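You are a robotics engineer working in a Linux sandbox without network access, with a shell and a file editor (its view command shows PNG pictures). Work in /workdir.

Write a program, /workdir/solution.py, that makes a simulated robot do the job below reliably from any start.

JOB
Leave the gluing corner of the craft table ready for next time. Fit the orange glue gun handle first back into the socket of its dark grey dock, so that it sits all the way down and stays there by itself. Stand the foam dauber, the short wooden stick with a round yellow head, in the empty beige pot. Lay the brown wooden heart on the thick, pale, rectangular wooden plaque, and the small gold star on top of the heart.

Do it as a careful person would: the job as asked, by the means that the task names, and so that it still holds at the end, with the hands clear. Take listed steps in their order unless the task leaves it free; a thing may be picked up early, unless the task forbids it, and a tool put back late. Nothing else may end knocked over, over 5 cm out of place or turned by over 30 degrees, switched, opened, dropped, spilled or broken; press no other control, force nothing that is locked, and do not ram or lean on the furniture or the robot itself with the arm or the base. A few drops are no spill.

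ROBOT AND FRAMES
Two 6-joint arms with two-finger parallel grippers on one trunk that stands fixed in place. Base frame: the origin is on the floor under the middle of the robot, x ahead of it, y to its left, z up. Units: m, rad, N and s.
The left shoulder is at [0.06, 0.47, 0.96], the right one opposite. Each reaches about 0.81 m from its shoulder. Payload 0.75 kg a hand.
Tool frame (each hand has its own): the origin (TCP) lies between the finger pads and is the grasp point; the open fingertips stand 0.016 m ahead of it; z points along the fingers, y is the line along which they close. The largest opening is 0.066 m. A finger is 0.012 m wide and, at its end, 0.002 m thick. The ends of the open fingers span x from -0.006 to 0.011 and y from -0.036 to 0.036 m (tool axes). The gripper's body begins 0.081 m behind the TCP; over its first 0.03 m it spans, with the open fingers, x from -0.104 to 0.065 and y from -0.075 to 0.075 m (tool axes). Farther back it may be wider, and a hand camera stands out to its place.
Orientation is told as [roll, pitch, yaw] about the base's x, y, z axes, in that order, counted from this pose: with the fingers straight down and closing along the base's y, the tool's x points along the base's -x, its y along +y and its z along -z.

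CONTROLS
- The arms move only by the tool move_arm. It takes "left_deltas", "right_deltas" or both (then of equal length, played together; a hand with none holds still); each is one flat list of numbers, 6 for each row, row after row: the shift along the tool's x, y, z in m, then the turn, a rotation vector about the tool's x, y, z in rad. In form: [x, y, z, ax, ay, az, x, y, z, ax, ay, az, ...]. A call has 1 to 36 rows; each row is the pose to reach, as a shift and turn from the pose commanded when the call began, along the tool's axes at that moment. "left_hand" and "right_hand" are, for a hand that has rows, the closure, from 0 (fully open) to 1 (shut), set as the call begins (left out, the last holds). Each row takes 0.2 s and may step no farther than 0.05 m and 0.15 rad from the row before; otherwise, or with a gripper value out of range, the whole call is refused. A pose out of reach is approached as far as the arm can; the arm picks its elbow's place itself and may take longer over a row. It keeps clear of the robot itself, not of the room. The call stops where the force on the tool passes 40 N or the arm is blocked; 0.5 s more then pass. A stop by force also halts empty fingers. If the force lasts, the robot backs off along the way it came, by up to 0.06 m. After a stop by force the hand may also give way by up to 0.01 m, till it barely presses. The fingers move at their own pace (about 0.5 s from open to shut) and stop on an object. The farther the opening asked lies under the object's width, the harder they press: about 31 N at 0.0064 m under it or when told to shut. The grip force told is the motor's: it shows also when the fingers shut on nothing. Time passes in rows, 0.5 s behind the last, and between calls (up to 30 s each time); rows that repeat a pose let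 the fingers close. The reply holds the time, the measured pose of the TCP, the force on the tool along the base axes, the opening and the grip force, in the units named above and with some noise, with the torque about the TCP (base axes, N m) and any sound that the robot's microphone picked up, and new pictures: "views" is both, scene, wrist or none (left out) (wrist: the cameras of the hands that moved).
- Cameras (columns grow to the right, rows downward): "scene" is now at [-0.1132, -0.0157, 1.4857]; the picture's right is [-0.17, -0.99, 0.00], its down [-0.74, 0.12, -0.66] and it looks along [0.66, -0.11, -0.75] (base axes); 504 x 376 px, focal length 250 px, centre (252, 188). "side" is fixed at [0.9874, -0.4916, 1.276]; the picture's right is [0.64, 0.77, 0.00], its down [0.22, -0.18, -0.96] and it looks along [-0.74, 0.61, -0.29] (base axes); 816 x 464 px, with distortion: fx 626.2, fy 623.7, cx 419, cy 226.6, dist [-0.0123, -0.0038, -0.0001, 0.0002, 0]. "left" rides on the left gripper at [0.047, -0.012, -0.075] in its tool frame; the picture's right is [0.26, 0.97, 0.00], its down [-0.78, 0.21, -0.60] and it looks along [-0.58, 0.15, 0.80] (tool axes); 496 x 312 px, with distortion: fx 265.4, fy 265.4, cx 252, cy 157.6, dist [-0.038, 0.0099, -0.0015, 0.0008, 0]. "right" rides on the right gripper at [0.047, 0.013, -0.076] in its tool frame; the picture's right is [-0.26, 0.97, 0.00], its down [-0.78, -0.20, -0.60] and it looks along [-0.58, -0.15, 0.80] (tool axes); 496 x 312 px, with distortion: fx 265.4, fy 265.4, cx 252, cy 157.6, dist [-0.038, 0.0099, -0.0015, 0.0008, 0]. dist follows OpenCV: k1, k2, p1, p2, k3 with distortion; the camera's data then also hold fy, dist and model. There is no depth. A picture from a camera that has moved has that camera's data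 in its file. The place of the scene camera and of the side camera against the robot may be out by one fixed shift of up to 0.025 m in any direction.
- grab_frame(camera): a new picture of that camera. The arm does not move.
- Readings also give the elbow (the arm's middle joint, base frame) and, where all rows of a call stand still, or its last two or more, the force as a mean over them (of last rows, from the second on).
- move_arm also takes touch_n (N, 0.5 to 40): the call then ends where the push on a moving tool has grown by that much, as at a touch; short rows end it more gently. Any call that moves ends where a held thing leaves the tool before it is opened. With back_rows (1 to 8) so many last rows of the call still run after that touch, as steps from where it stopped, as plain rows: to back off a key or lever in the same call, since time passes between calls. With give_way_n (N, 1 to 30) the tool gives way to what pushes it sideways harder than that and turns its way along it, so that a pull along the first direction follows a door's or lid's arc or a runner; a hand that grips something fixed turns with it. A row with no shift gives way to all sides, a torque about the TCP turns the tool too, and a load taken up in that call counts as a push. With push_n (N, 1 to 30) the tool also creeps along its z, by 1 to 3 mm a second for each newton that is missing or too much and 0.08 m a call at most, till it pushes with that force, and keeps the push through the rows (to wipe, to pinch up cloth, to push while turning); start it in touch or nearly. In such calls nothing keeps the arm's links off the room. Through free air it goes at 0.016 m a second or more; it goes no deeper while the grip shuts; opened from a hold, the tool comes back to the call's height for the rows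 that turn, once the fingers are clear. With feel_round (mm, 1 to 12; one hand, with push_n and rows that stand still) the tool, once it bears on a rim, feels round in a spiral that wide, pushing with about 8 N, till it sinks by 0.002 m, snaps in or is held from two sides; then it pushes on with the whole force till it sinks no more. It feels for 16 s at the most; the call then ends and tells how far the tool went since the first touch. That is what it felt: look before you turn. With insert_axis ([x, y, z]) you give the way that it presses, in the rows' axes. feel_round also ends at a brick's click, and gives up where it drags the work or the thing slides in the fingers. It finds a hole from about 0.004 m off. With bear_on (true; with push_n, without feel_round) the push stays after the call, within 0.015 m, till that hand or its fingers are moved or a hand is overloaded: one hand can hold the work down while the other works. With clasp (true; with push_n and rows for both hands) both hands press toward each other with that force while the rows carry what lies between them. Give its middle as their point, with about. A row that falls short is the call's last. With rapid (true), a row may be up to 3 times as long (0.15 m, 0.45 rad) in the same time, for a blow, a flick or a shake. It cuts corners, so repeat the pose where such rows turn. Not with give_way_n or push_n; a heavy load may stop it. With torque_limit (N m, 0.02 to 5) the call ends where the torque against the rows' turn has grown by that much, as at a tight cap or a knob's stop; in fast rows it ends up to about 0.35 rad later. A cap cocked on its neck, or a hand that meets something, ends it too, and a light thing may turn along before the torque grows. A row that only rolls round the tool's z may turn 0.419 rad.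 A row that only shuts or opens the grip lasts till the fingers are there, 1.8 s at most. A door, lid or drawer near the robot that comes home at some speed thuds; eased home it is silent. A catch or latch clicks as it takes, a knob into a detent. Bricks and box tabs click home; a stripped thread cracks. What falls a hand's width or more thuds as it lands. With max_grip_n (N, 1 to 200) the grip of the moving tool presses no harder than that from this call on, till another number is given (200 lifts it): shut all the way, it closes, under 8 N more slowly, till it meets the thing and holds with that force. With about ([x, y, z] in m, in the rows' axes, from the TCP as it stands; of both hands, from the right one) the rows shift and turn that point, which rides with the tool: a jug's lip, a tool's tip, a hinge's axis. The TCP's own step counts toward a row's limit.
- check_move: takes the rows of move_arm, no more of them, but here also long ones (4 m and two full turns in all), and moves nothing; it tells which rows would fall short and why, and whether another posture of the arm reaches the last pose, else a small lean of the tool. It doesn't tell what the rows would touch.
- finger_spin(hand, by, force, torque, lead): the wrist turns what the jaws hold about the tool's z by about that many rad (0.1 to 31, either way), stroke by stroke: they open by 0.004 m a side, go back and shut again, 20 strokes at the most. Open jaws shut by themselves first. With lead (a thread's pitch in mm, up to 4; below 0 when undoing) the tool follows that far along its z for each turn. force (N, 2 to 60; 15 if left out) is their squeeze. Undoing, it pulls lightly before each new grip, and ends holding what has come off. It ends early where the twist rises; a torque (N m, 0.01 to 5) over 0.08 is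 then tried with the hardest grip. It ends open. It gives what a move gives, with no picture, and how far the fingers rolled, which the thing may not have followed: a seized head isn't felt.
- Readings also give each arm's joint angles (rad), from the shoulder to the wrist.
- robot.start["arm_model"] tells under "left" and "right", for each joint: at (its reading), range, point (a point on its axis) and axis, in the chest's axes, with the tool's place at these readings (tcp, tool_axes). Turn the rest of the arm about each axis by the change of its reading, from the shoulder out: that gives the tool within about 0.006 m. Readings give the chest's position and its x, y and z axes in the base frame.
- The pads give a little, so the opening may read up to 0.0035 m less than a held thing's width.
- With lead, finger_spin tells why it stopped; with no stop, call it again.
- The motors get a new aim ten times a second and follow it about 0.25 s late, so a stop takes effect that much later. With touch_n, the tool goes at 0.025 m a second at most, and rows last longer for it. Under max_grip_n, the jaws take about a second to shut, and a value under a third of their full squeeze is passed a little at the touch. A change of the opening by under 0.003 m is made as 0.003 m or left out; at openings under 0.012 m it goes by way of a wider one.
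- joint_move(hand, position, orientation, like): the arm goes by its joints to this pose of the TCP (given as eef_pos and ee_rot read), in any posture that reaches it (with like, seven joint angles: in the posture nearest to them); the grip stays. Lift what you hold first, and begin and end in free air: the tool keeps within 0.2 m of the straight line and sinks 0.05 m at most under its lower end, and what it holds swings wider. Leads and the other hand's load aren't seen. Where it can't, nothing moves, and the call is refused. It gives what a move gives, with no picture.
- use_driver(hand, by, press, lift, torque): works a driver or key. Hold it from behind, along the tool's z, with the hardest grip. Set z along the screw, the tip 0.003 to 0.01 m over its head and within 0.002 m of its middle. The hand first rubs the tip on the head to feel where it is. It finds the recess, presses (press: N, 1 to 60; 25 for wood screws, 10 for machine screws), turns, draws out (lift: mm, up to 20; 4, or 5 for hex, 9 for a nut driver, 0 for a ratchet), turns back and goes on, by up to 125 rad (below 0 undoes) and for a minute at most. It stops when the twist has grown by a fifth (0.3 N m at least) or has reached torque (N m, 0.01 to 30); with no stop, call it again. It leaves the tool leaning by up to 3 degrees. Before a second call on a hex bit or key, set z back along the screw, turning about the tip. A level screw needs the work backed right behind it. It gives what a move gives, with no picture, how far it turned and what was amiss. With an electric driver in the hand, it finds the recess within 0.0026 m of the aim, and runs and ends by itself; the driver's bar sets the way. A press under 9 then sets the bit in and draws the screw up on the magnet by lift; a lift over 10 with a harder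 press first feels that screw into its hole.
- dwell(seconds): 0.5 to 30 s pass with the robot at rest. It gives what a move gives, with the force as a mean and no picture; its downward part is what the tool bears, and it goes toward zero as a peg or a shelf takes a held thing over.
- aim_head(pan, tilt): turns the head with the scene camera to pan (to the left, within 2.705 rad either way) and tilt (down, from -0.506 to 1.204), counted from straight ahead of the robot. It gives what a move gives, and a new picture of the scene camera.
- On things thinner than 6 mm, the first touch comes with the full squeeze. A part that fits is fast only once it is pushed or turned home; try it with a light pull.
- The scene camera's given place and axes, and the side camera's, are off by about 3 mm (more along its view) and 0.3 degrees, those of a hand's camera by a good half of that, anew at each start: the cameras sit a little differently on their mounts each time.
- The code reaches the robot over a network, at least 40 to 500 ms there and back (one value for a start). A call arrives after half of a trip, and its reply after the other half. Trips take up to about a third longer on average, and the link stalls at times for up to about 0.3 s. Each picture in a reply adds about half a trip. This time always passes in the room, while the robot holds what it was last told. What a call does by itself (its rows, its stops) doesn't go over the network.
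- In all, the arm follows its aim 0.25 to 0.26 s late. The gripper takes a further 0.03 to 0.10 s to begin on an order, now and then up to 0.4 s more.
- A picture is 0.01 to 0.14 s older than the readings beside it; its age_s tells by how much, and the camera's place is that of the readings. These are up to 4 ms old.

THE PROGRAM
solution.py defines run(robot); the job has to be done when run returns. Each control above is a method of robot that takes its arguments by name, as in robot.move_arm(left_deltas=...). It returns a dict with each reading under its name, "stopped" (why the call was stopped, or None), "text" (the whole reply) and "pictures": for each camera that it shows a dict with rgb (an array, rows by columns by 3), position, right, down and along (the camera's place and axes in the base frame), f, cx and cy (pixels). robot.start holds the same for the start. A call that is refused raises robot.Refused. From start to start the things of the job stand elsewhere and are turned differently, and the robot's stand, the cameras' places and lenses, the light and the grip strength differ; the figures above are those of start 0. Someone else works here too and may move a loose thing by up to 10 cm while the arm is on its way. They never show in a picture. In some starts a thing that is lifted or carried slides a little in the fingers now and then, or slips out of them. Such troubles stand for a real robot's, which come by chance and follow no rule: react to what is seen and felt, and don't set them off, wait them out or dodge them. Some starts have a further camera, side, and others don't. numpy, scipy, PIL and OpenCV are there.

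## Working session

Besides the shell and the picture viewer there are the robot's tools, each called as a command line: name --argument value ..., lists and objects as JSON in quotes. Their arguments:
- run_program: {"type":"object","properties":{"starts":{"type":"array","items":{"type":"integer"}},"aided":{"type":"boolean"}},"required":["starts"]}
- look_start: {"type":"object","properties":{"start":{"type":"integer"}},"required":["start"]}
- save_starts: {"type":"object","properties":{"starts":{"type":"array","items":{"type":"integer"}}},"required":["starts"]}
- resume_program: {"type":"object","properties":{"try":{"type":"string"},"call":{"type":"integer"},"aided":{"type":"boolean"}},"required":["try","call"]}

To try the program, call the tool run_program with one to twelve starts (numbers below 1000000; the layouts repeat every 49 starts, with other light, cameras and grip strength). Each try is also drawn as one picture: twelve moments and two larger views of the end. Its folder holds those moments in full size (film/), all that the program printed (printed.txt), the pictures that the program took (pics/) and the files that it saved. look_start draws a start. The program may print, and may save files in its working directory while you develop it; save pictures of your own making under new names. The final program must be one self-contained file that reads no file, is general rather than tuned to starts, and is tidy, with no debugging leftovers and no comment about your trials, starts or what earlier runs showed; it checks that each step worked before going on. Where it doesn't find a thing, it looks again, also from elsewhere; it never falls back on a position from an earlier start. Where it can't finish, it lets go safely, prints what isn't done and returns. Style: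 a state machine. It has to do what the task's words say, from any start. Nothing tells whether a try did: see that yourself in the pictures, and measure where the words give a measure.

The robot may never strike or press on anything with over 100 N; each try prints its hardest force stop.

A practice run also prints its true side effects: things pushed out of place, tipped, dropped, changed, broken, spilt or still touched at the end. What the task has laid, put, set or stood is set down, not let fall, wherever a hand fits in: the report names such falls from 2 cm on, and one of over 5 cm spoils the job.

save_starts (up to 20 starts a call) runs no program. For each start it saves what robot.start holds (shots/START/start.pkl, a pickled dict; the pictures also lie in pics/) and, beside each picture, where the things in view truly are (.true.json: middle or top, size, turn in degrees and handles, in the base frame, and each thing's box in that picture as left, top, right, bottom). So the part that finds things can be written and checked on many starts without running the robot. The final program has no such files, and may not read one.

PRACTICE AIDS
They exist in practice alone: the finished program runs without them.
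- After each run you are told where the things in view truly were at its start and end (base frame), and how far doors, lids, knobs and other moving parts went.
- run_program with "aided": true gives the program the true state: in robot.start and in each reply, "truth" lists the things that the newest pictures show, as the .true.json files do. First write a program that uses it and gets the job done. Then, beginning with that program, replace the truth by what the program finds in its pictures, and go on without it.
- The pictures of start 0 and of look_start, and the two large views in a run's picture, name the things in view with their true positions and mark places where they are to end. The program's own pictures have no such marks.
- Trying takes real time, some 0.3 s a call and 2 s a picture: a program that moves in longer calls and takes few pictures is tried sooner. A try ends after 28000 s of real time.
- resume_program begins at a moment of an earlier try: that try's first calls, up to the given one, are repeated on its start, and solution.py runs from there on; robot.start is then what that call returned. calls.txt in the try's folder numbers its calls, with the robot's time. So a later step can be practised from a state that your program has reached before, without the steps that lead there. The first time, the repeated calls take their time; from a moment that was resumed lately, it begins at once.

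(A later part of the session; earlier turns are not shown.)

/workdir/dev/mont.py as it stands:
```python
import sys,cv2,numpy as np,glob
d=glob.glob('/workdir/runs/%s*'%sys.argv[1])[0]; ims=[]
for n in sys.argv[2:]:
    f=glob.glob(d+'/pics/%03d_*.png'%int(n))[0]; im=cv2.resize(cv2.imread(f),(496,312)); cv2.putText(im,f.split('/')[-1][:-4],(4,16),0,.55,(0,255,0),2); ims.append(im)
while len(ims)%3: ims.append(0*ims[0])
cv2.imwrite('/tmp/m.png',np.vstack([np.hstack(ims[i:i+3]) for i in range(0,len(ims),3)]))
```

View /tmp/m.png

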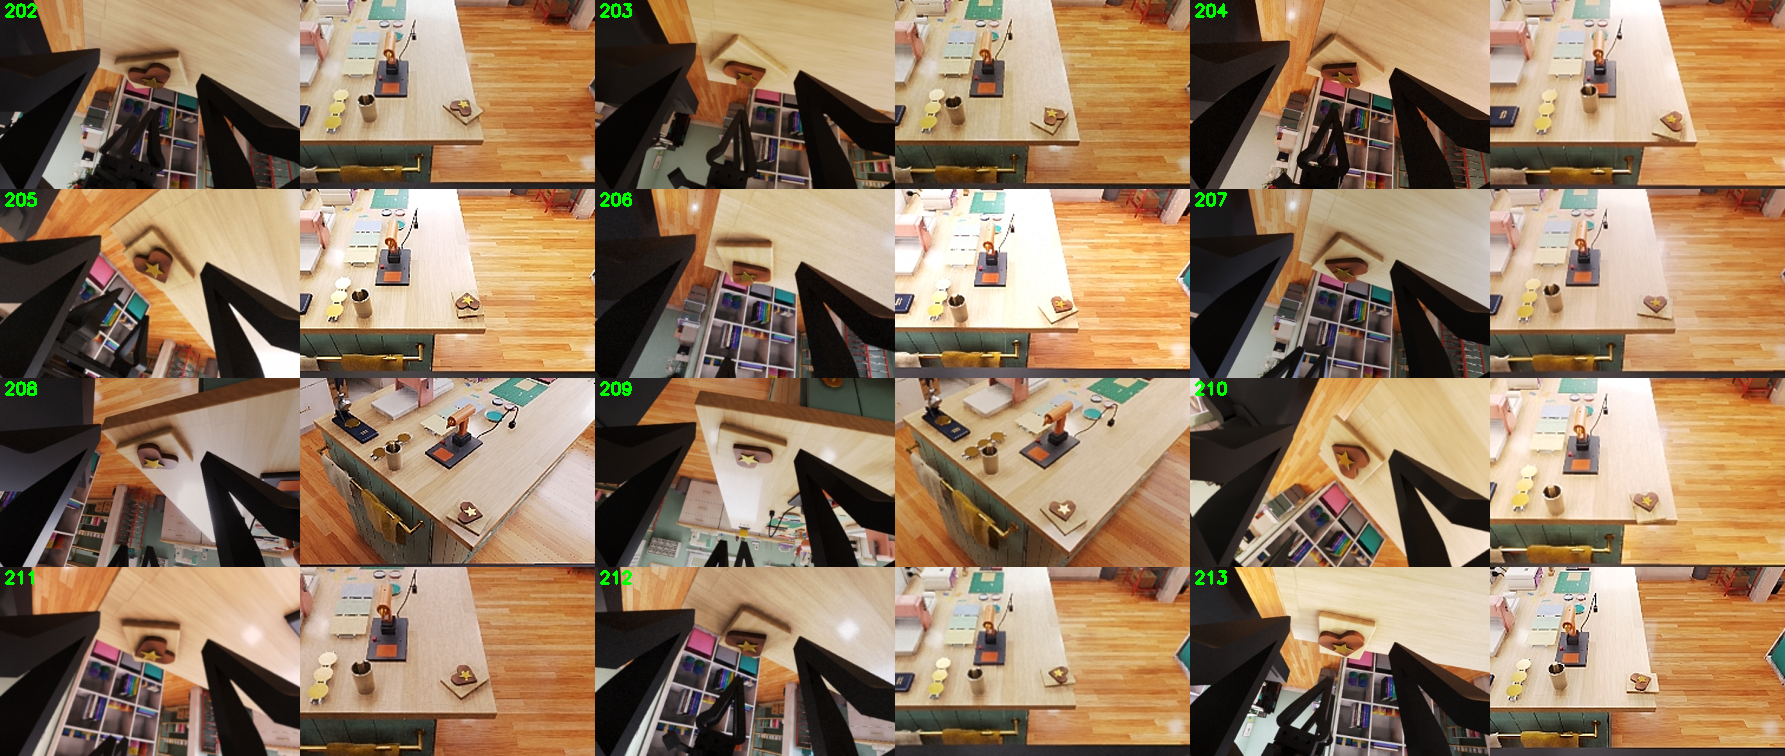

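View /workdir/runs/038_start209/film.png

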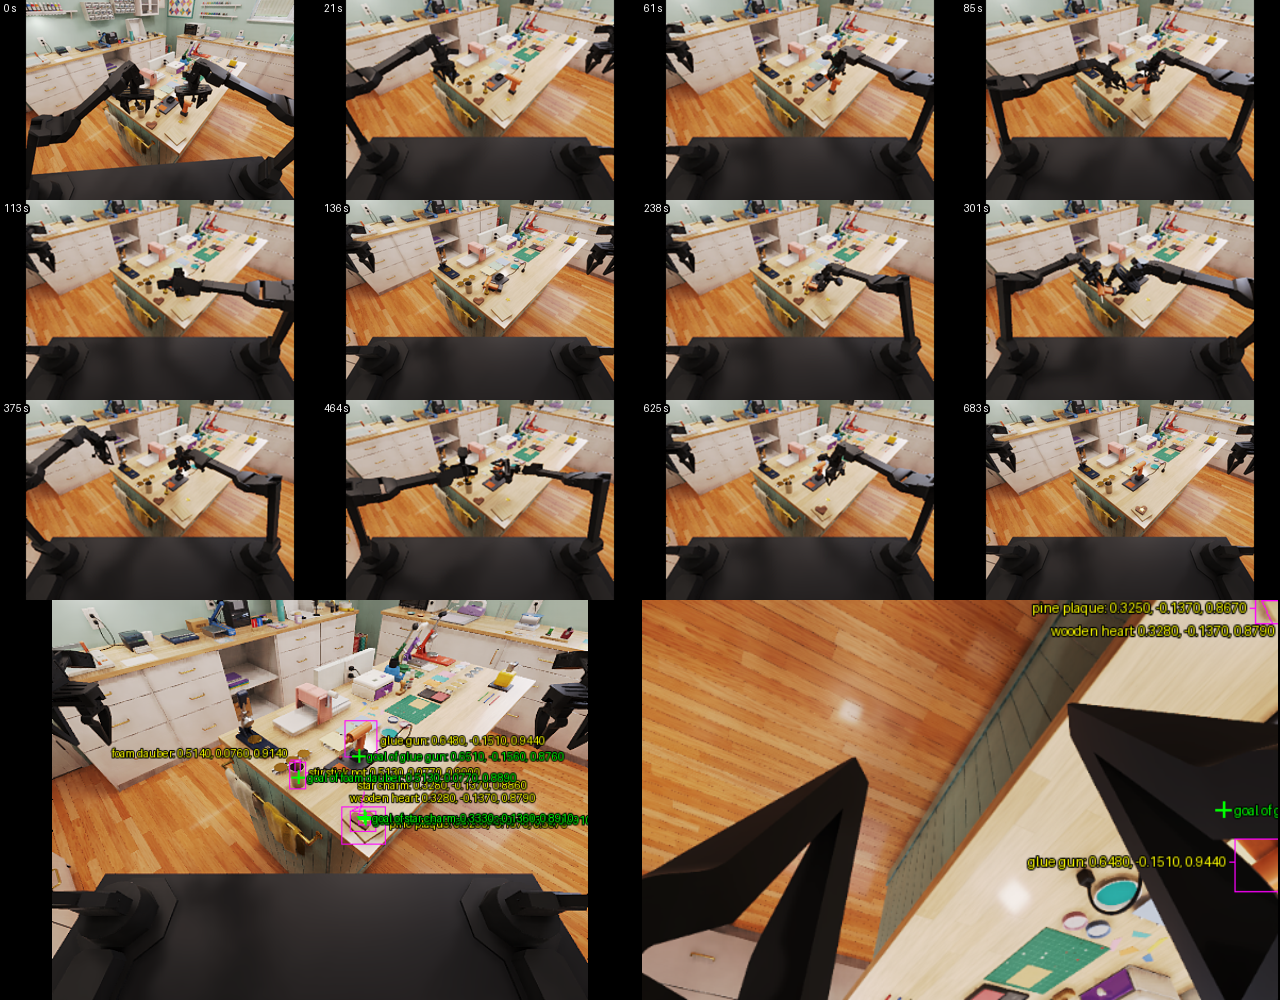

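run_program --starts '[214,215,216,217,218,219,220,221,222,223,224,225]'

```text
start 214: the program ran to its end; ended at 390 s after 160 calls; force stops 0; side effects: none; picture: runs/039_start214/film.png
truly, at the start (base frame, m): glue gun middle [0.57, 0.046, 0.928], turned 180.0 degrees; glue dock top [0.62, 0.2, 0.876], turned -90.0 degrees; foam dauber middle [0.362, 0.19, 0.91], turned 51.0 degrees; stir stick pot middle [0.391, 0.264, 0.9], turned -13.0 degrees; wooden heart middle [0.379, 0.104, 0.865], turned -79.0 degrees; pine plaque middle [0.377, -0.018, 0.867], turned -74.0 degrees; star charm middle [0.476, -0.034, 0.862], turned 93.0 degrees; gold foil seal middle [0.36, 0.37, 0.874], turned 180.0 degrees; gold foil seal middle [0.42, 0.37, 0.874], turned 180.0 degrees; foil seal rack middle [0.42, 0.37, 0.867], turned 180.0 degrees; gold foil seal middle [0.48, 0.37, 0.874], turned 180.0 degrees; glue gun dock power switch middle [0.56, 0.241, 0.879], slid to 0.0 (shut 0.0, open 0.012); glue gun trigger middle [0.57, 0.072, 0.938], turned to -0.0 degrees (shut 0.0, open 15.0); glue gun dock middle [0.58, 0.2, 0.881], turned -90.0 degrees; seal embosser lever middle [0.39, 0.615, 0.993], turned to -0.0 degrees (shut 0.0, open 55.0)
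truly, at the end (base frame, m): glue gun middle [0.613, 0.199, 0.944], turned -90.0 degrees; glue dock top [0.62, 0.2, 0.876], turned -90.0 degrees; foam dauber middle [0.391, 0.264, 0.914], turned 51.0 degrees; stir stick pot middle [0.391, 0.264, 0.9], turned -13.0 degrees; wooden heart middle [0.377, -0.019, 0.879], turned -144.0 degrees; pine plaque middle [0.377, -0.018, 0.867], turned -74.0 degrees; star charm middle [0.379, -0.019, 0.886], turned 107.0 degrees; seal embosser lever middle [0.39, 0.615, 0.993], turned to -0.0 degrees (shut 0.0, open 55.0); gold foil seal middle [0.36, 0.37, 0.874], turned 180.0 degrees; seal embosser middle [0.39, 0.57, 0.888], turned 0.0 degrees; gold foil seal middle [0.42, 0.37, 0.874], turned 180.0 degrees; foil seal rack middle [0.42, 0.37, 0.867], turned 180.0 degrees; gold foil seal middle [0.48, 0.37, 0.874], turned 180.0 degrees
truly, parts that move: glue gun dock power switch slides from 0 (shut) to 12 (open) mm: 0 at the start, 0 to 0 on the way, 0 at the end; glue gun trigger turns from 0 (shut) to 15 (open) degrees: -0 at the start, -0 to -0 on the way, -0 at the end; seal embosser lever turns from 0 (shut) to 55 (open) degrees: -0 at the start, -0 to -0 on the way, -0 at the end; roller embosser crank turns from 0 (shut) to 360 (open) degrees: 0 at the start, 0 to 0 on the way, 0 at the end
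The gluing corner is ready.

start 215: the program ran to its end; ended at 393 s after 178 calls; force stops 0; side effects: none; picture: runs/039_start215/film.png
truly, at the start (base frame, m): glue gun middle [0.57, -0.053, 0.928], turned -180.0 degrees; glue dock top [0.62, 0.1, 0.876], turned -90.0 degrees; foam dauber middle [0.374, 0.109, 0.91], turned 95.0 degrees; stir stick pot middle [0.405, 0.191, 0.9], turned 101.0 degrees; wooden heart middle [0.347, 0.023, 0.865], turned 154.0 degrees; pine plaque middle [0.397, -0.12, 0.867], turned 47.0 degrees; star charm middle [0.528, -0.182, 0.862], turned -90.0 degrees; gold foil seal middle [0.36, 0.27, 0.874], turned -180.0 degrees; gold foil seal middle [0.42, 0.27, 0.874], turned -180.0 degrees; foil seal rack middle [0.42, 0.27, 0.867], turned -180.0 degrees; glue gun trigger middle [0.57, -0.027, 0.938], turned to -0.0 degrees (shut 0.0, open 15.0); gold foil seal middle [0.48, 0.27, 0.874], turned -180.0 degrees; glue gun dock power switch middle [0.56, 0.141, 0.879], slid to 0.0 (shut 0.0, open 0.012); glue gun dock middle [0.58, 0.1, 0.881], turned -90.0 degrees; seal embosser lever middle [0.39, 0.515, 0.993], turned to -0.0 degrees (shut 0.0, open 55.0)
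truly, at the end (base frame, m): glue gun middle [0.615, 0.099, 0.944], turned -89.0 degrees; glue dock top [0.62, 0.1, 0.876], turned -90.0 degrees; foam dauber middle [0.404, 0.191, 0.914], turned 114.0 degrees; stir stick pot middle [0.405, 0.191, 0.9], turned 102.0 degrees; wooden heart middle [0.398, -0.119, 0.879], turned 146.0 degrees; pine plaque middle [0.397, -0.12, 0.867], turned 47.0 degrees; star charm middle [0.397, -0.121, 0.886], turned -78.0 degrees; seal embosser lever middle [0.39, 0.515, 0.993], turned to -0.0 degrees (shut 0.0, open 55.0); seal embosser middle [0.39, 0.47, 0.888], turned 0.0 degrees; gold foil seal middle [0.36, 0.27, 0.874], turned -180.0 degrees; gold foil seal middle [0.42, 0.27, 0.874], turned -180.0 degrees; foil seal rack middle [0.42, 0.27, 0.867], turned -180.0 degrees; gold foil seal middle [0.48, 0.27, 0.874], turned -180.0 degrees
truly, parts that move: glue gun trigger turns from 0 (shut) to 15 (open) degrees: -0 at the start, -0 to -0 on the way, -0 at the end; glue gun dock power switch slides from 0 (shut) to 12 (open) mm: 0 at the start, 0 to 0 on the way, 0 at the end; seal embosser lever turns from 0 (shut) to 55 (open) degrees: -0 at the start, -0 to -0 on the way, -0 at the end; roller embosser crank turns from 0 (shut) to 360 (open) degrees: 0 at the start, 0 to 0 on the way, 0 at the end
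The gluing corner is ready.

start 216: the program ran to its end; ended at 466 s after 194 calls; force stops 0; side effects: none; picture: runs/039_start216/film.png
truly, at the start (base frame, m): glue gun middle [0.57, -0.104, 0.928], turned 180.0 degrees; glue dock top [0.62, 0.05, 0.876], turned -90.0 degrees; foam dauber middle [0.438, 0.134, 0.91], turned 1.0 degrees; stir stick pot middle [0.34, 0.119, 0.9], turned 20.0 degrees; wooden heart middle [0.35, -0.045, 0.865], turned 172.0 degrees; pine plaque middle [0.401, -0.197, 0.867], turned -32.0 degrees; star charm middle [0.501, -0.211, 0.862], turned -72.0 degrees; gold foil seal middle [0.36, 0.22, 0.874], turned 180.0 degrees; gold foil seal middle [0.42, 0.22, 0.874], turned 180.0 degrees; foil seal rack middle [0.42, 0.22, 0.867], turned 180.0 degrees; gold foil seal middle [0.48, 0.22, 0.874], turned 180.0 degrees; glue gun trigger middle [0.57, -0.078, 0.938], turned to -0.0 degrees (shut 0.0, open 15.0); glue gun dock power switch middle [0.56, 0.091, 0.879], slid to 0.0 (shut 0.0, open 0.012); glue gun dock middle [0.58, 0.05, 0.881], turned -90.0 degrees; seal embosser lever middle [0.39, 0.465, 0.993], turned to -0.0 degrees (shut 0.0, open 55.0)
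truly, at the end (base frame, m): glue gun middle [0.613, 0.051, 0.944], turned -90.0 degrees; glue dock top [0.62, 0.05, 0.876], turned -90.0 degrees; foam dauber middle [0.338, 0.12, 0.914], turned -29.0 degrees; stir stick pot middle [0.34, 0.119, 0.9], turned 20.0 degrees; wooden heart middle [0.402, -0.195, 0.879], turned 158.0 degrees; pine plaque middle [0.401, -0.197, 0.867], turned -32.0 degrees; star charm middle [0.403, -0.198, 0.886], turned -66.0 degrees; seal embosser lever middle [0.39, 0.465, 0.993], turned to -0.0 degrees (shut 0.0, open 55.0); seal embosser middle [0.39, 0.42, 0.888], turned 0.0 degrees; gold foil seal middle [0.36, 0.22, 0.874], turned 180.0 degrees; gold foil seal middle [0.42, 0.22, 0.874], turned 180.0 degrees; foil seal rack middle [0.42, 0.22, 0.867], turned 180.0 degrees
truly, parts that move: glue gun trigger turns from 0 (shut) to 15 (open) degrees: -0 at the start, -0 to -0 on the way, -0 at the end; glue gun dock power switch slides from 0 (shut) to 12 (open) mm: 0 at the start, 0 to 0 on the way, 0 at the end; seal embosser lever turns from 0 (shut) to 55 (open) degrees: -0 at the start, -0 to -0 on the way, -0 at the end; roller embosser crank turns from 0 (shut) to 360 (open) degrees: 0 at the start, 0 to 0 on the way, 0 at the end
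lower: the gun has caught on the rim
The gluing corner is ready.

start 217: the program ran to its end; ended at 538 s after 219 calls; force stops 0; side effects: none; picture: runs/039_start217/film.png
truly, at the start (base frame, m): glue gun middle [0.57, -0.054, 0.928], turned 180.0 degrees; glue dock top [0.62, 0.1, 0.876], turned -90.0 degrees; foam dauber middle [0.328, 0.077, 0.91], turned -43.0 degrees; stir stick pot middle [0.371, 0.161, 0.9], turned 49.0 degrees; wooden heart middle [0.35, -0.01, 0.865], turned -157.0 degrees; pine plaque middle [0.363, -0.136, 0.867], turned -150.0 degrees; star charm middle [0.463, -0.171, 0.862], turned 80.0 degrees; gold foil seal middle [0.36, 0.27, 0.874], turned 180.0 degrees; gold foil seal middle [0.42, 0.27, 0.874], turned 180.0 degrees; foil seal rack middle [0.42, 0.27, 0.867], turned 180.0 degrees; gold foil seal middle [0.48, 0.27, 0.874], turned 180.0 degrees; glue gun dock power switch middle [0.56, 0.141, 0.879], slid to 0.0 (shut 0.0, open 0.012); glue gun trigger middle [0.57, -0.028, 0.938], turned to -0.0 degrees (shut 0.0, open 15.0); glue gun dock middle [0.58, 0.1, 0.881], turned -90.0 degrees; seal embosser lever middle [0.39, 0.515, 0.993], turned to -0.0 degrees (shut 0.0, open 55.0)
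truly, at the end (base frame, m): glue gun middle [0.615, 0.1, 0.944], turned -90.0 degrees; glue dock top [0.62, 0.1, 0.876], turned -90.0 degrees; foam dauber middle [0.373, 0.161, 0.914], turned -34.0 degrees; stir stick pot middle [0.371, 0.161, 0.9], turned 49.0 degrees; wooden heart middle [0.364, -0.136, 0.879], turned -130.0 degrees; pine plaque middle [0.362, -0.136, 0.867], turned -150.0 degrees; star charm middle [0.364, -0.134, 0.886], turned 93.0 degrees; seal embosser lever middle [0.39, 0.515, 0.993], turned to -0.0 degrees (shut 0.0, open 55.0); seal embosser middle [0.39, 0.47, 0.888], turned 0.0 degrees; gold foil seal middle [0.36, 0.27, 0.874], turned 180.0 degrees; gold foil seal middle [0.42, 0.27, 0.874], turned 180.0 degrees; foil seal rack middle [0.42, 0.27, 0.867], turned 180.0 degrees; gold foil seal middle [0.48, 0.27, 0.874], turned 180.0 degrees
truly, parts that move: glue gun dock power switch slides from 0 (shut) to 12 (open) mm: 0 at the start, 0 to 0 on the way, 0 at the end; glue gun trigger turns from 0 (shut) to 15 (open) degrees: -0 at the start, -0 to -0 on the way, -0 at the end; seal embosser lever turns from 0 (shut) to 55 (open) degrees: -0 at the start, -0 to -0 on the way, -0 at the end; roller embosser crank turns from 0 (shut) to 360 (open) degrees: 0 at the start, 0 to 0 on the way, 0 at the end
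The gluing corner is ready.

start 218: the program ran to its end; ended at 938 s after 269 calls; force stops 0; side effects: dauber on the floor; picture: runs/039_start218/film.png
truly, at the start (base frame, m): glue gun middle [0.62, -0.054, 0.928], turned 180.0 degrees; glue dock top [0.67, 0.1, 0.876], turned -90.0 degrees; foam dauber middle [0.478, 0.058, 0.91], turned -66.0 degrees; stir stick pot middle [0.39, 0.176, 0.9], turned 25.0 degrees; wooden heart middle [0.393, 0.014, 0.865], turned 78.0 degrees; pine plaque middle [0.459, -0.128, 0.867], turned -108.0 degrees; star charm middle [0.595, -0.181, 0.862], turned -153.0 degrees; gold foil seal middle [0.41, 0.27, 0.874], turned 180.0 degrees; gold foil seal middle [0.47, 0.27, 0.874], turned 180.0 degrees; foil seal rack middle [0.47, 0.27, 0.867], turned 180.0 degrees; gold foil seal middle [0.53, 0.27, 0.874], turned 180.0 degrees; glue gun trigger middle [0.62, -0.028, 0.938], turned to -0.0 degrees (shut 0.0, open 15.0); glue gun dock power switch middle [0.61, 0.141, 0.879], slid to 0.0 (shut 0.0, open 0.012); glue gun dock middle [0.63, 0.1, 0.881], turned -90.0 degrees
truly, at the end (base frame, m): glue gun middle [0.665, 0.101, 0.944], turned -90.0 degrees; glue dock top [0.67, 0.1, 0.876], turned -90.0 degrees; foam dauber middle [0.386, -0.083, 0.014], turned -128.0 degrees; stir stick pot middle [0.376, 0.179, 0.9], turned 16.0 degrees; wooden heart middle [0.465, -0.134, 0.879], turned 62.0 degrees; pine plaque middle [0.459, -0.131, 0.867], turned -107.0 degrees; star charm middle [0.462, -0.133, 0.886], turned -142.0 degrees; seal embosser lever middle [0.44, 0.515, 0.993], turned to -0.0 degrees (shut 0.0, open 55.0); seal embosser middle [0.44, 0.47, 0.888], turned 0.0 degrees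; gold foil seal middle [0.41, 0.27, 0.874], turned 180.0 degrees; gold foil seal middle [0.47, 0.27, 0.874], turned 180.0 degrees; foil seal rack middle [0.47, 0.27, 0.867], turned 180.0 degrees; gold foil seal middle [0.53, 0.27, 0.874], turned 180.0 degrees
truly, parts that move: glue gun trigger turns from 0 (shut) to 15 (open) degrees: -0 at the start, -0 to -0 on the way, -0 at the end; glue gun dock power switch slides from 0 (shut) to 12 (open) mm: 0 at the start, 0 to 0 on the way, 0 at the end; seal embosser lever turns from 0 (shut) to 55 (open) degrees: -0 at the start, -0 to -0 on the way, -0 at the end; roller embosser crank turns from 0 (shut) to 360 (open) degrees: 0 at the start, 0 to 0 on the way, 0 at the end
carry: the left arm was stopped: stopped in row 20 (left hand): the held thing left the tool; the commanded pose is now the measured one
grip: the right arm was stopped: stopped in row 7 (right hand): the held thing left the tool; the commanded pose is now the measured one
The gluing corner is ready.

start 219: the program ran to its end; ended at 369 s after 169 calls; force stops 0; side effects: none; picture: runs/039_start219/film.png
truly, at the start (base frame, m): glue gun middle [0.57, -0.053, 0.928], turned -180.0 degrees; glue dock top [0.62, 0.1, 0.876], turned -90.0 degrees; foam dauber middle [0.431, 0.14, 0.91], turned 155.0 degrees; stir stick pot middle [0.338, 0.166, 0.9], turned 10.0 degrees; wooden heart middle [0.407, 0.006, 0.865], turned 71.0 degrees; pine plaque middle [0.41, -0.122, 0.867], turned -70.0 degrees; star charm middle [0.508, -0.102, 0.862], turned -131.0 degrees; gold foil seal middle [0.36, 0.27, 0.874], turned -180.0 degrees; gold foil seal middle [0.42, 0.27, 0.874], turned -180.0 degrees; foil seal rack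 middle [0.42, 0.27, 0.867], turned -180.0 degrees; gold foil seal middle [0.48, 0.27, 0.874], turned -180.0 degrees; glue gun dock power switch middle [0.56, 0.141, 0.879], slid to 0.0 (shut 0.0, open 0.012); glue gun trigger middle [0.57, -0.027, 0.938], turned to -0.0 degrees (shut 0.0, open 15.0); seal embosser lever middle [0.39, 0.515, 0.993], turned to -0.0 degrees (shut 0.0, open 55.0); glue gun dock middle [0.58, 0.1, 0.881], turned -90.0 degrees; seal embosser middle [0.39, 0.47, 0.888], turned 0.0 degrees
truly, at the end (base frame, m): glue gun middle [0.613, 0.101, 0.944], turned -89.0 degrees; glue dock top [0.62, 0.1, 0.876], turned -90.0 degrees; foam dauber middle [0.338, 0.165, 0.914], turned 163.0 degrees; stir stick pot middle [0.338, 0.166, 0.9], turned 10.0 degrees; wooden heart middle [0.41, -0.121, 0.879], turned 60.0 degrees; pine plaque middle [0.41, -0.122, 0.867], turned -70.0 degrees; star charm middle [0.406, -0.123, 0.886], turned -124.0 degrees; seal embosser lever middle [0.39, 0.515, 0.993], turned to -0.0 degrees (shut 0.0, open 55.0); seal embosser middle [0.39, 0.47, 0.888], turned 0.0 degrees; gold foil seal middle [0.36, 0.27, 0.874], turned -180.0 degrees; gold foil seal middle [0.42, 0.27, 0.874], turned -180.0 degrees; foil seal rack middle [0.42, 0.27, 0.867], turned -180.0 degrees; gold foil seal middle [0.48, 0.27, 0.874], turned -180.0 degrees
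truly, parts that move: glue gun dock power switch slides from 0 (shut) to 12 (open) mm: 0 at the start, 0 to 0 on the way, 0 at the end; glue gun trigger turns from 0 (shut) to 15 (open) degrees: -0 at the start, -0 to -0 on the way, -0 at the end; seal embosser lever turns from 0 (shut) to 55 (open) degrees: -0 at the start, -0 to -0 on the way, -0 at the end; roller embosser crank turns from 0 (shut) to 360 (open) degrees: 0 at the start, 0 to 0 on the way, 0 at the end
The gluing corner is ready.

start 220: the program ran to its end; ended at 412 s after 175 calls; force stops 0; side effects: none; picture: runs/039_start220/film.png
truly, at the start (base frame, m): glue gun middle [0.57, -0.053, 0.928], turned -180.0 degrees; glue dock top [0.62, 0.1, 0.876], turned -90.0 degrees; foam dauber middle [0.359, 0.116, 0.91], turned -5.0 degrees; stir stick pot middle [0.4, 0.18, 0.9], turned 180.0 degrees; wooden heart middle [0.326, 0.002, 0.865], turned 93.0 degrees; pine plaque middle [0.373, -0.137, 0.867], turned -122.0 degrees; star charm middle [0.507, -0.06, 0.862], turned -62.0 degrees; gold foil seal middle [0.36, 0.27, 0.874], turned -180.0 degrees; gold foil seal middle [0.42, 0.27, 0.874], turned -180.0 degrees; foil seal rack middle [0.42, 0.27, 0.867], turned -180.0 degrees; gold foil seal middle [0.48, 0.27, 0.874], turned -180.0 degrees; glue gun trigger middle [0.57, -0.027, 0.938], turned to -0.0 degrees (shut 0.0, open 15.0); glue gun dock power switch middle [0.56, 0.141, 0.879], slid to 0.0 (shut 0.0, open 0.012); glue gun dock middle [0.58, 0.1, 0.881], turned -90.0 degrees; seal embosser lever middle [0.39, 0.515, 0.993], turned to -0.0 degrees (shut 0.0, open 55.0); seal embosser middle [0.39, 0.47, 0.888], turned 0.0 degrees
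truly, at the end (base frame, m): glue gun middle [0.615, 0.098, 0.944], turned -90.0 degrees; glue dock top [0.62, 0.1, 0.876], turned -90.0 degrees; foam dauber middle [0.4, 0.18, 0.914], turned 9.0 degrees; stir stick pot middle [0.4, 0.18, 0.9], turned 180.0 degrees; wooden heart middle [0.372, -0.136, 0.879], turned 79.0 degrees; pine plaque middle [0.373, -0.137, 0.867], turned -122.0 degrees; star charm middle [0.369, -0.137, 0.886], turned -54.0 degrees; seal embosser lever middle [0.39, 0.515, 0.993], turned to -0.0 degrees (shut 0.0, open 55.0); seal embosser middle [0.39, 0.47, 0.888], turned 0.0 degrees; gold foil seal middle [0.36, 0.27, 0.874], turned -180.0 degrees; gold foil seal middle [0.42, 0.27, 0.874], turned -180.0 degrees; foil seal rack middle [0.42, 0.27, 0.867], turned -180.0 degrees; gold foil seal middle [0.48, 0.27, 0.874], turned -180.0 degrees
truly, parts that move: glue gun trigger turns from 0 (shut) to 15 (open) degrees: -0 at the start, -0 to -0 on the way, -0 at the end; glue gun dock power switch slides from 0 (shut) to 12 (open) mm: 0 at the start, 0 to 0 on the way, 0 at the end; seal embosser lever turns from 0 (shut) to 55 (open) degrees: -0 at the start, -0 to -0 on the way, -0 at the end; roller embosser crank turns from 0 (shut) to 360 (open) degrees: 0 at the start, 0 to 0 on the way, 0 at the end
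The gluing corner is ready.

start 221: the program ran to its end; ended at 511 s after 187 calls; force stops 0; side effects: none; picture: runs/039_start221/film.png
truly, at the start (base frame, m): glue gun middle [0.57, -0.004, 0.928], turned 180.0 degrees; glue dock top [0.62, 0.15, 0.876], turned -90.0 degrees; foam dauber middle [0.412, 0.15, 0.91], turned 132.0 degrees; stir stick pot middle [0.348, 0.235, 0.9], turned 115.0 degrees; wooden heart middle [0.38, 0.055, 0.865], turned 180.0 degrees; pine plaque middle [0.348, -0.048, 0.867], turned 165.0 degrees; star charm middle [0.475, -0.071, 0.862], turned 39.0 degrees; gold foil seal middle [0.36, 0.32, 0.874], turned 180.0 degrees; gold foil seal middle [0.42, 0.32, 0.874], turned 180.0 degrees; foil seal rack middle [0.42, 0.32, 0.867], turned 180.0 degrees; gold foil seal middle [0.48, 0.32, 0.874], turned 180.0 degrees; glue gun dock power switch middle [0.56, 0.191, 0.879], slid to 0.0 (shut 0.0, open 0.012); glue gun trigger middle [0.57, 0.022, 0.938], turned to -0.0 degrees (shut 0.0, open 15.0); glue gun dock middle [0.58, 0.15, 0.881], turned -90.0 degrees; seal embosser lever middle [0.39, 0.565, 0.993], turned to -0.0 degrees (shut 0.0, open 55.0); greeting card middle [0.637, 0.285, 0.874], turned 180.0 degrees
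truly, at the end (base frame, m): glue gun middle [0.615, 0.151, 0.944], turned -89.0 degrees; glue dock top [0.62, 0.15, 0.876], turned -90.0 degrees; foam dauber middle [0.349, 0.235, 0.914], turned 123.0 degrees; stir stick pot middle [0.348, 0.235, 0.9], turned 115.0 degrees; wooden heart middle [0.343, -0.047, 0.879], turned 94.0 degrees; pine plaque middle [0.348, -0.048, 0.867], turned 165.0 degrees; star charm middle [0.343, -0.049, 0.886], turned 45.0 degrees; seal embosser lever middle [0.39, 0.565, 0.993], turned to -0.0 degrees (shut 0.0, open 55.0); seal embosser middle [0.39, 0.52, 0.888], turned 0.0 degrees; gold foil seal middle [0.36, 0.32, 0.874], turned 180.0 degrees; gold foil seal middle [0.42, 0.32, 0.874], turned 180.0 degrees; foil seal rack middle [0.42, 0.32, 0.867], turned 180.0 degrees; gold foil seal middle [0.48, 0.32, 0.874], turned 180.0 degrees
truly, parts that move: glue gun dock power switch slides from 0 (shut) to 12 (open) mm: 0 at the start, 0 to 0 on the way, 0 at the end; glue gun trigger turns from 0 (shut) to 15 (open) degrees: -0 at the start, -0 to -0 on the way, -0 at the end; seal embosser lever turns from 0 (shut) to 55 (open) degrees: -0 at the start, -0 to -0 on the way, -0 at the end; roller embosser crank turns from 0 (shut) to 360 (open) degrees: 0 at the start, 0 to 0 on the way, 0 at the end
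The gluing corner is ready.

start 222: the program ran to its end; ended at 446 s after 190 calls; force stops 0; side effects: none; picture: runs/039_start222/film.png
truly, at the start (base frame, m): glue gun middle [0.62, -0.103, 0.928], turned -180.0 degrees; glue dock top [0.67, 0.05, 0.876], turned -90.0 degrees; foam dauber middle [0.487, 0.027, 0.91], turned -99.0 degrees; stir stick pot middle [0.435, 0.121, 0.9], turned -180.0 degrees; wooden heart middle [0.452, -0.054, 0.865], turned -77.0 degrees; pine plaque middle [0.498, -0.21, 0.867], turned -7.0 degrees; star charm middle [0.62, -0.235, 0.862], turned -161.0 degrees; gold foil seal middle [0.41, 0.22, 0.874], turned -180.0 degrees; gold foil seal middle [0.47, 0.22, 0.874], turned -180.0 degrees; foil seal rack middle [0.47, 0.22, 0.867], turned -180.0 degrees; glue gun trigger middle [0.62, -0.077, 0.938], turned to -0.0 degrees (shut 0.0, open 15.0); gold foil seal middle [0.53, 0.22, 0.874], turned -180.0 degrees; glue gun dock power switch middle [0.61, 0.091, 0.879], slid to 0.0 (shut 0.0, open 0.012); seal embosser lever middle [0.44, 0.465, 0.993], turned to -0.0 degrees (shut 0.0, open 55.0); glue gun dock middle [0.63, 0.05, 0.881], turned -90.0 degrees
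truly, at the end (base frame, m): glue gun middle [0.664, 0.05, 0.944], turned -91.0 degrees; glue dock top [0.67, 0.05, 0.876], turned -90.0 degrees; foam dauber middle [0.436, 0.121, 0.914], turned -87.0 degrees; stir stick pot middle [0.435, 0.121, 0.9], turned -180.0 degrees; wooden heart middle [0.498, -0.21, 0.879], turned -97.0 degrees; pine plaque middle [0.498, -0.21, 0.867], turned -7.0 degrees; star charm middle [0.497, -0.21, 0.886], turned -163.0 degrees; seal embosser lever middle [0.44, 0.465, 0.993], turned to -0.0 degrees (shut 0.0, open 55.0); seal embosser middle [0.44, 0.42, 0.888], turned 0.0 degrees; gold foil seal middle [0.41, 0.22, 0.874], turned -180.0 degrees; gold foil seal middle [0.47, 0.22, 0.874], turned -180.0 degrees; foil seal rack middle [0.47, 0.22, 0.867], turned -180.0 degrees
truly, parts that move: glue gun trigger turns from 0 (shut) to 15 (open) degrees: -0 at the start, -0 to -0 on the way, -0 at the end; glue gun dock power switch slides from 0 (shut) to 12 (open) mm: 0 at the start, 0 to 0 on the way, 0 at the end; seal embosser lever turns from 0 (shut) to 55 (open) degrees: -0 at the start, -0 to -0 on the way, -0 at the end; roller embosser crank turns from 0 (shut) to 360 (open) degrees: 0 at the start, 0 to 0 on the way, 0 at the end
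The gluing corner is ready.

start 223: the program ran to its end; ended at 364 s after 164 calls; force stops 0; side effects: none; picture: runs/039_start223/film.png
truly, at the start (base frame, m): glue gun middle [0.57, -0.004, 0.928], turned 180.0 degrees; glue dock top [0.62, 0.15, 0.876], turned -90.0 degrees; foam dauber middle [0.369, 0.15, 0.91], turned -13.0 degrees; stir stick pot middle [0.372, 0.23, 0.9], turned -110.0 degrees; wooden heart middle [0.365, 0.058, 0.865], turned -77.0 degrees; pine plaque middle [0.474, -0.029, 0.867], turned 97.0 degrees; star charm middle [0.438, -0.122, 0.862], turned 158.0 degrees; gold foil seal middle [0.36, 0.32, 0.874], turned 180.0 degrees; gold foil seal middle [0.42, 0.32, 0.874], turned 180.0 degrees; foil seal rack middle [0.42, 0.32, 0.867], turned 180.0 degrees; gold foil seal middle [0.48, 0.32, 0.874], turned 180.0 degrees; glue gun dock power switch middle [0.56, 0.191, 0.879], slid to 0.0 (shut 0.0, open 0.012); glue gun trigger middle [0.57, 0.022, 0.938], turned to -0.0 degrees (shut 0.0, open 15.0); glue gun dock middle [0.58, 0.15, 0.881], turned -90.0 degrees; seal embosser lever middle [0.39, 0.565, 0.993], turned to -0.0 degrees (shut 0.0, open 55.0); greeting card middle [0.637, 0.285, 0.874], turned 180.0 degrees
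truly, at the end (base frame, m): glue gun middle [0.614, 0.151, 0.944], turned -90.0 degrees; glue dock top [0.62, 0.15, 0.876], turned -90.0 degrees; foam dauber middle [0.372, 0.229, 0.914], turned -10.0 degrees; stir stick pot middle [0.372, 0.23, 0.9], turned -110.0 degrees; wooden heart middle [0.468, -0.026, 0.879], turned -85.0 degrees; pine plaque middle [0.474, -0.029, 0.867], turned 97.0 degrees; star charm middle [0.47, -0.025, 0.886], turned 119.0 degrees; seal embosser lever middle [0.39, 0.565, 0.993], turned to -0.0 degrees (shut 0.0, open 55.0); seal embosser middle [0.39, 0.52, 0.888], turned 0.0 degrees; gold foil seal middle [0.36, 0.32, 0.874], turned 180.0 degrees; gold foil seal middle [0.42, 0.32, 0.874], turned 180.0 degrees; foil seal rack middle [0.42, 0.32, 0.867], turned 180.0 degrees; gold foil seal middle [0.48, 0.32, 0.874], turned 180.0 degrees
truly, parts that move: glue gun dock power switch slides from 0 (shut) to 12 (open) mm: 0 at the start, 0 to 0 on the way, 0 at the end; glue gun trigger turns from 0 (shut) to 15 (open) degrees: -0 at the start, -0 to -0 on the way, -0 at the end; seal embosser lever turns from 0 (shut) to 55 (open) degrees: -0 at the start, -0 to -0 on the way, -0 at the end; roller embosser crank turns from 0 (shut) to 360 (open) degrees: 0 at the start, 0 to 0 on the way, 0 at the end
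The gluing corner is ready.

start 224: the program ran to its end; ended at 390 s after 176 calls; force stops 0; side effects: none; picture: runs/039_start224/film.png
truly, at the start (base frame, m): glue gun middle [0.57, -0.104, 0.928], turned 180.0 degrees; glue dock top [0.62, 0.05, 0.876], turned -90.0 degrees; foam dauber middle [0.4, 0.06, 0.91], turned 3.0 degrees; stir stick pot middle [0.433, 0.13, 0.9], turned -98.0 degrees; wooden heart middle [0.366, -0.046, 0.865], turned 66.0 degrees; pine plaque middle [0.384, -0.2, 0.867], turned 119.0 degrees; star charm middle [0.495, -0.187, 0.862], turned -14.0 degrees; gold foil seal middle [0.36, 0.22, 0.874], turned 180.0 degrees; gold foil seal middle [0.42, 0.22, 0.874], turned 180.0 degrees; foil seal rack middle [0.42, 0.22, 0.867], turned 180.0 degrees; gold foil seal middle [0.48, 0.22, 0.874], turned 180.0 degrees; glue gun trigger middle [0.57, -0.078, 0.938], turned to -0.0 degrees (shut 0.0, open 15.0); glue gun dock power switch middle [0.56, 0.091, 0.879], slid to 0.0 (shut 0.0, open 0.012); glue gun dock middle [0.58, 0.05, 0.881], turned -90.0 degrees; seal embosser lever middle [0.39, 0.465, 0.993], turned to -0.0 degrees (shut 0.0, open 55.0); seal embosser middle [0.39, 0.42, 0.888], turned 0.0 degrees
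truly, at the end (base frame, m): glue gun middle [0.614, 0.051, 0.944], turned -91.0 degrees; glue dock top [0.62, 0.05, 0.876], turned -90.0 degrees; foam dauber middle [0.434, 0.128, 0.914], turned 10.0 degrees; stir stick pot middle [0.433, 0.13, 0.9], turned -98.0 degrees; wooden heart middle [0.379, -0.198, 0.879], turned 49.0 degrees; pine plaque middle [0.384, -0.2, 0.867], turned 119.0 degrees; star charm middle [0.381, -0.199, 0.886], turned -12.0 degrees; seal embosser lever middle [0.39, 0.465, 0.993], turned to -0.0 degrees (shut 0.0, open 55.0); seal embosser middle [0.39, 0.42, 0.888], turned 0.0 degrees; gold foil seal middle [0.36, 0.22, 0.874], turned 180.0 degrees; gold foil seal middle [0.42, 0.22, 0.874], turned 180.0 degrees; foil seal rack middle [0.42, 0.22, 0.867], turned 180.0 degrees
truly, parts that move: glue gun trigger turns from 0 (shut) to 15 (open) degrees: -0 at the start, -0 to -0 on the way, -0 at the end; glue gun dock power switch slides from 0 (shut) to 12 (open) mm: 0 at the start, 0 to 0 on the way, 0 at the end; seal embosser lever turns from 0 (shut) to 55 (open) degrees: -0 at the start, -0 to -0 on the way, -0 at the end; roller embosser crank turns from 0 (shut) to 360 (open) degrees: 0 at the start, 0 to 0 on the way, 0 at the end
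The gluing corner is ready.

start 225: the program ran to its end; ended at 429 s after 179 calls; force stops 0; side effects: none; picture: runs/039_start225/film.png
truly, at the start (base frame, m): glue gun middle [0.57, -0.004, 0.928], turned 180.0 degrees; glue dock top [0.62, 0.15, 0.876], turned -90.0 degrees; foam dauber middle [0.394, 0.132, 0.91], turned -134.0 degrees; stir stick pot middle [0.416, 0.23, 0.9], turned -83.0 degrees; wooden heart middle [0.494, -0.001, 0.865], turned 3.0 degrees; pine plaque middle [0.349, -0.068, 0.867], turned 84.0 degrees; star charm middle [0.469, -0.112, 0.862], turned 62.0 degrees; gold foil seal middle [0.36, 0.32, 0.874], turned 180.0 degrees; gold foil seal middle [0.42, 0.32, 0.874], turned 180.0 degrees; foil seal rack middle [0.42, 0.32, 0.867], turned 180.0 degrees; gold foil seal middle [0.48, 0.32, 0.874], turned 180.0 degrees; glue gun dock power switch middle [0.56, 0.191, 0.879], slid to 0.0 (shut 0.0, open 0.012); glue gun trigger middle [0.57, 0.022, 0.938], turned to -0.0 degrees (shut 0.0, open 15.0); glue gun dock middle [0.58, 0.15, 0.881], turned -90.0 degrees; seal embosser lever middle [0.39, 0.565, 0.993], turned to -0.0 degrees (shut 0.0, open 55.0); greeting card middle [0.637, 0.285, 0.874], turned 180.0 degrees
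truly, at the end (base frame, m): glue gun middle [0.614, 0.149, 0.944], turned -91.0 degrees; glue dock top [0.62, 0.15, 0.876], turned -90.0 degrees; foam dauber middle [0.418, 0.231, 0.914], turned -137.0 degrees; stir stick pot middle [0.416, 0.23, 0.9], turned -83.0 degrees; wooden heart middle [0.356, -0.067, 0.879], turned 25.0 degrees; pine plaque middle [0.352, -0.067, 0.867], turned 83.0 degrees; star charm middle [0.354, -0.063, 0.886], turned 83.0 degrees; seal embosser lever middle [0.39, 0.565, 0.993], turned to -0.0 degrees (shut 0.0, open 55.0); seal embosser middle [0.39, 0.52, 0.888], turned 0.0 degrees; gold foil seal middle [0.36, 0.32, 0.874], turned 180.0 degrees; gold foil seal middle [0.42, 0.32, 0.874], turned 180.0 degrees; foil seal rack middle [0.42, 0.32, 0.867], turned 180.0 degrees; gold foil seal middle [0.48, 0.32, 0.874], turned 180.0 degrees
truly, parts that move: glue gun dock power switch slides from 0 (shut) to 12 (open) mm: 0 at the start, 0 to 0 on the way, 0 at the end; glue gun trigger turns from 0 (shut) to 15 (open) degrees: -0 at the start, -0 to -0 on the way, -0 at the end; seal embosser lever turns from 0 (shut) to 55 (open) degrees: -0 at the start, -0 to -0 on the way, -0 at the end; roller embosser crank turns from 0 (shut) to 360 (open) degrees: 0 at the start, 0 to 0 on the way, 0 at the end
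The gluing corner is ready.
```

```bash
cd /workdir; ls runs/039_start218/pics/*.png | sed 's/.*\///;s/.png//;s/_left/l/;s/_right/r/;s/_scene/s/' | tr '\n' ' '; echo; awk '{d=$2-p; p=$2; if (d>12) printf "%s@%s(+%.0f) ", $1,$2,d}' runs/039_start218/calls.txt
```

```text
000l 000r 000s 000_side 004s 005s 008l 012r 019r 022r 025r 027r 030r 040l 041r 044l 045r 048l 049r 058l 059r 065l 067l 070l 082s 085l 088l 091l 094l 096l 099l 102l 105l 110r 113r 115r 119l 121l 124l 126s 128l 131l 133l 135l 137l 144r 145l 153r 154l 156r 157l 159r 160l 167r 168l 173l 177l 179l 186r 187l 191r 192l 194r 195l 202r 204l 209r 215l 217l 219l 221s 223l 227r 229r 231r 233r 243s 245l 249r 251r 253r 255r 261r 264l 265r 267l 268r 270l 271r 279l 280r 284r 286r 288r 294r 297l 298r 300l 301r 303l 304r 310l 311r 315s 
5@23.7(+12) 61@196.8(+16) 63@217.0(+19) 65@234.7(+16) 67@251.8(+16) 71@278.9(+14) 73@293.2(+13) 75@310.0(+16) 77@328.4(+17) 85@377.6(+16) 88@395.2(+12) 94@439.3(+18) 96@455.2(+15) 
```

View /workdir/runs/039_start218/film.png

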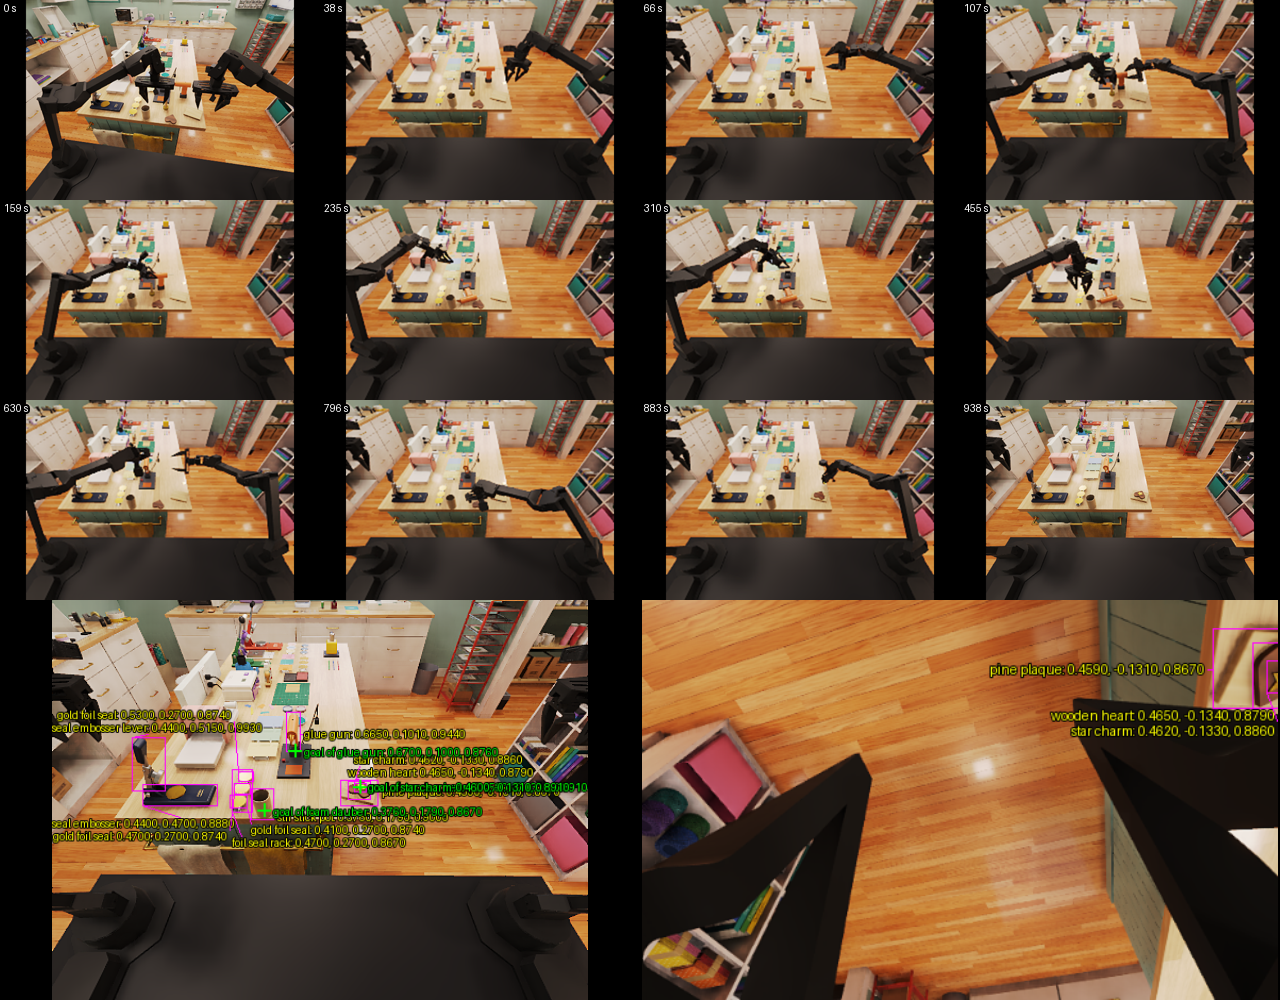

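```bash
cd /workdir; python dev/mont.py 039_start218 70 82 85 110 126 204 209 215 219; ls runs/039_start218/film
```

```text
00_0s.png
01_38s.png
02_66s.png
03_107s.png
04_159s.png
05_235s.png
06_310s.png
07_455s.png
08_630s.png
09_796s.png
10_883s.png
11_938s.png
```

View /tmp/m.png

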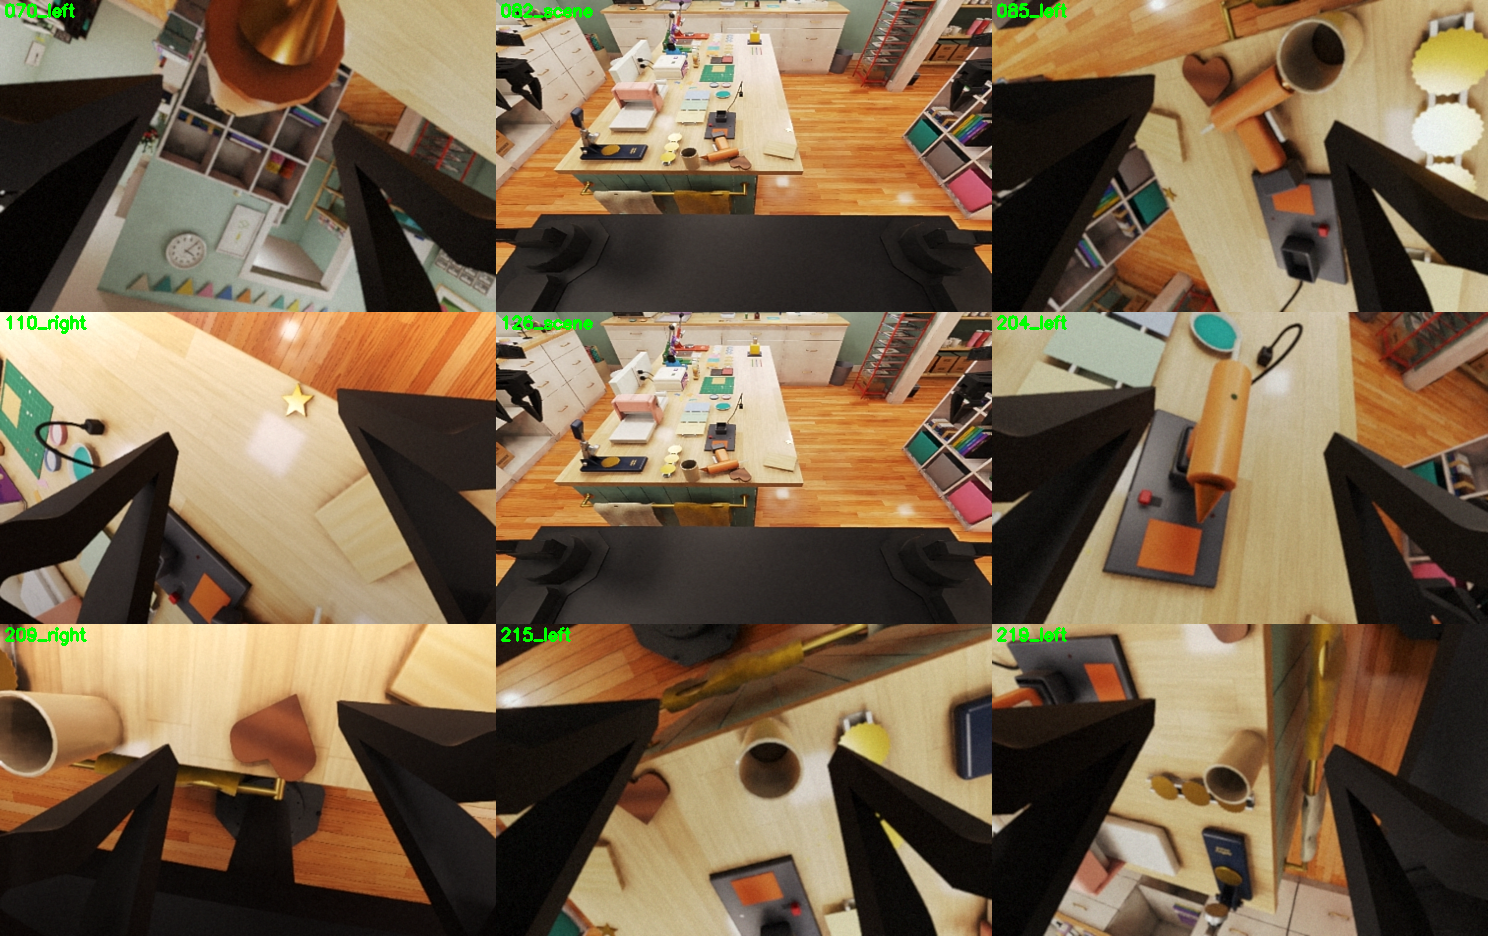

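save_starts --starts '[218]'

```text
shots/218: start.pkl, pics/000_scene.true.json, pics/000_right.true.json, pics/000_left.true.json, pics/000_side.true.json
```

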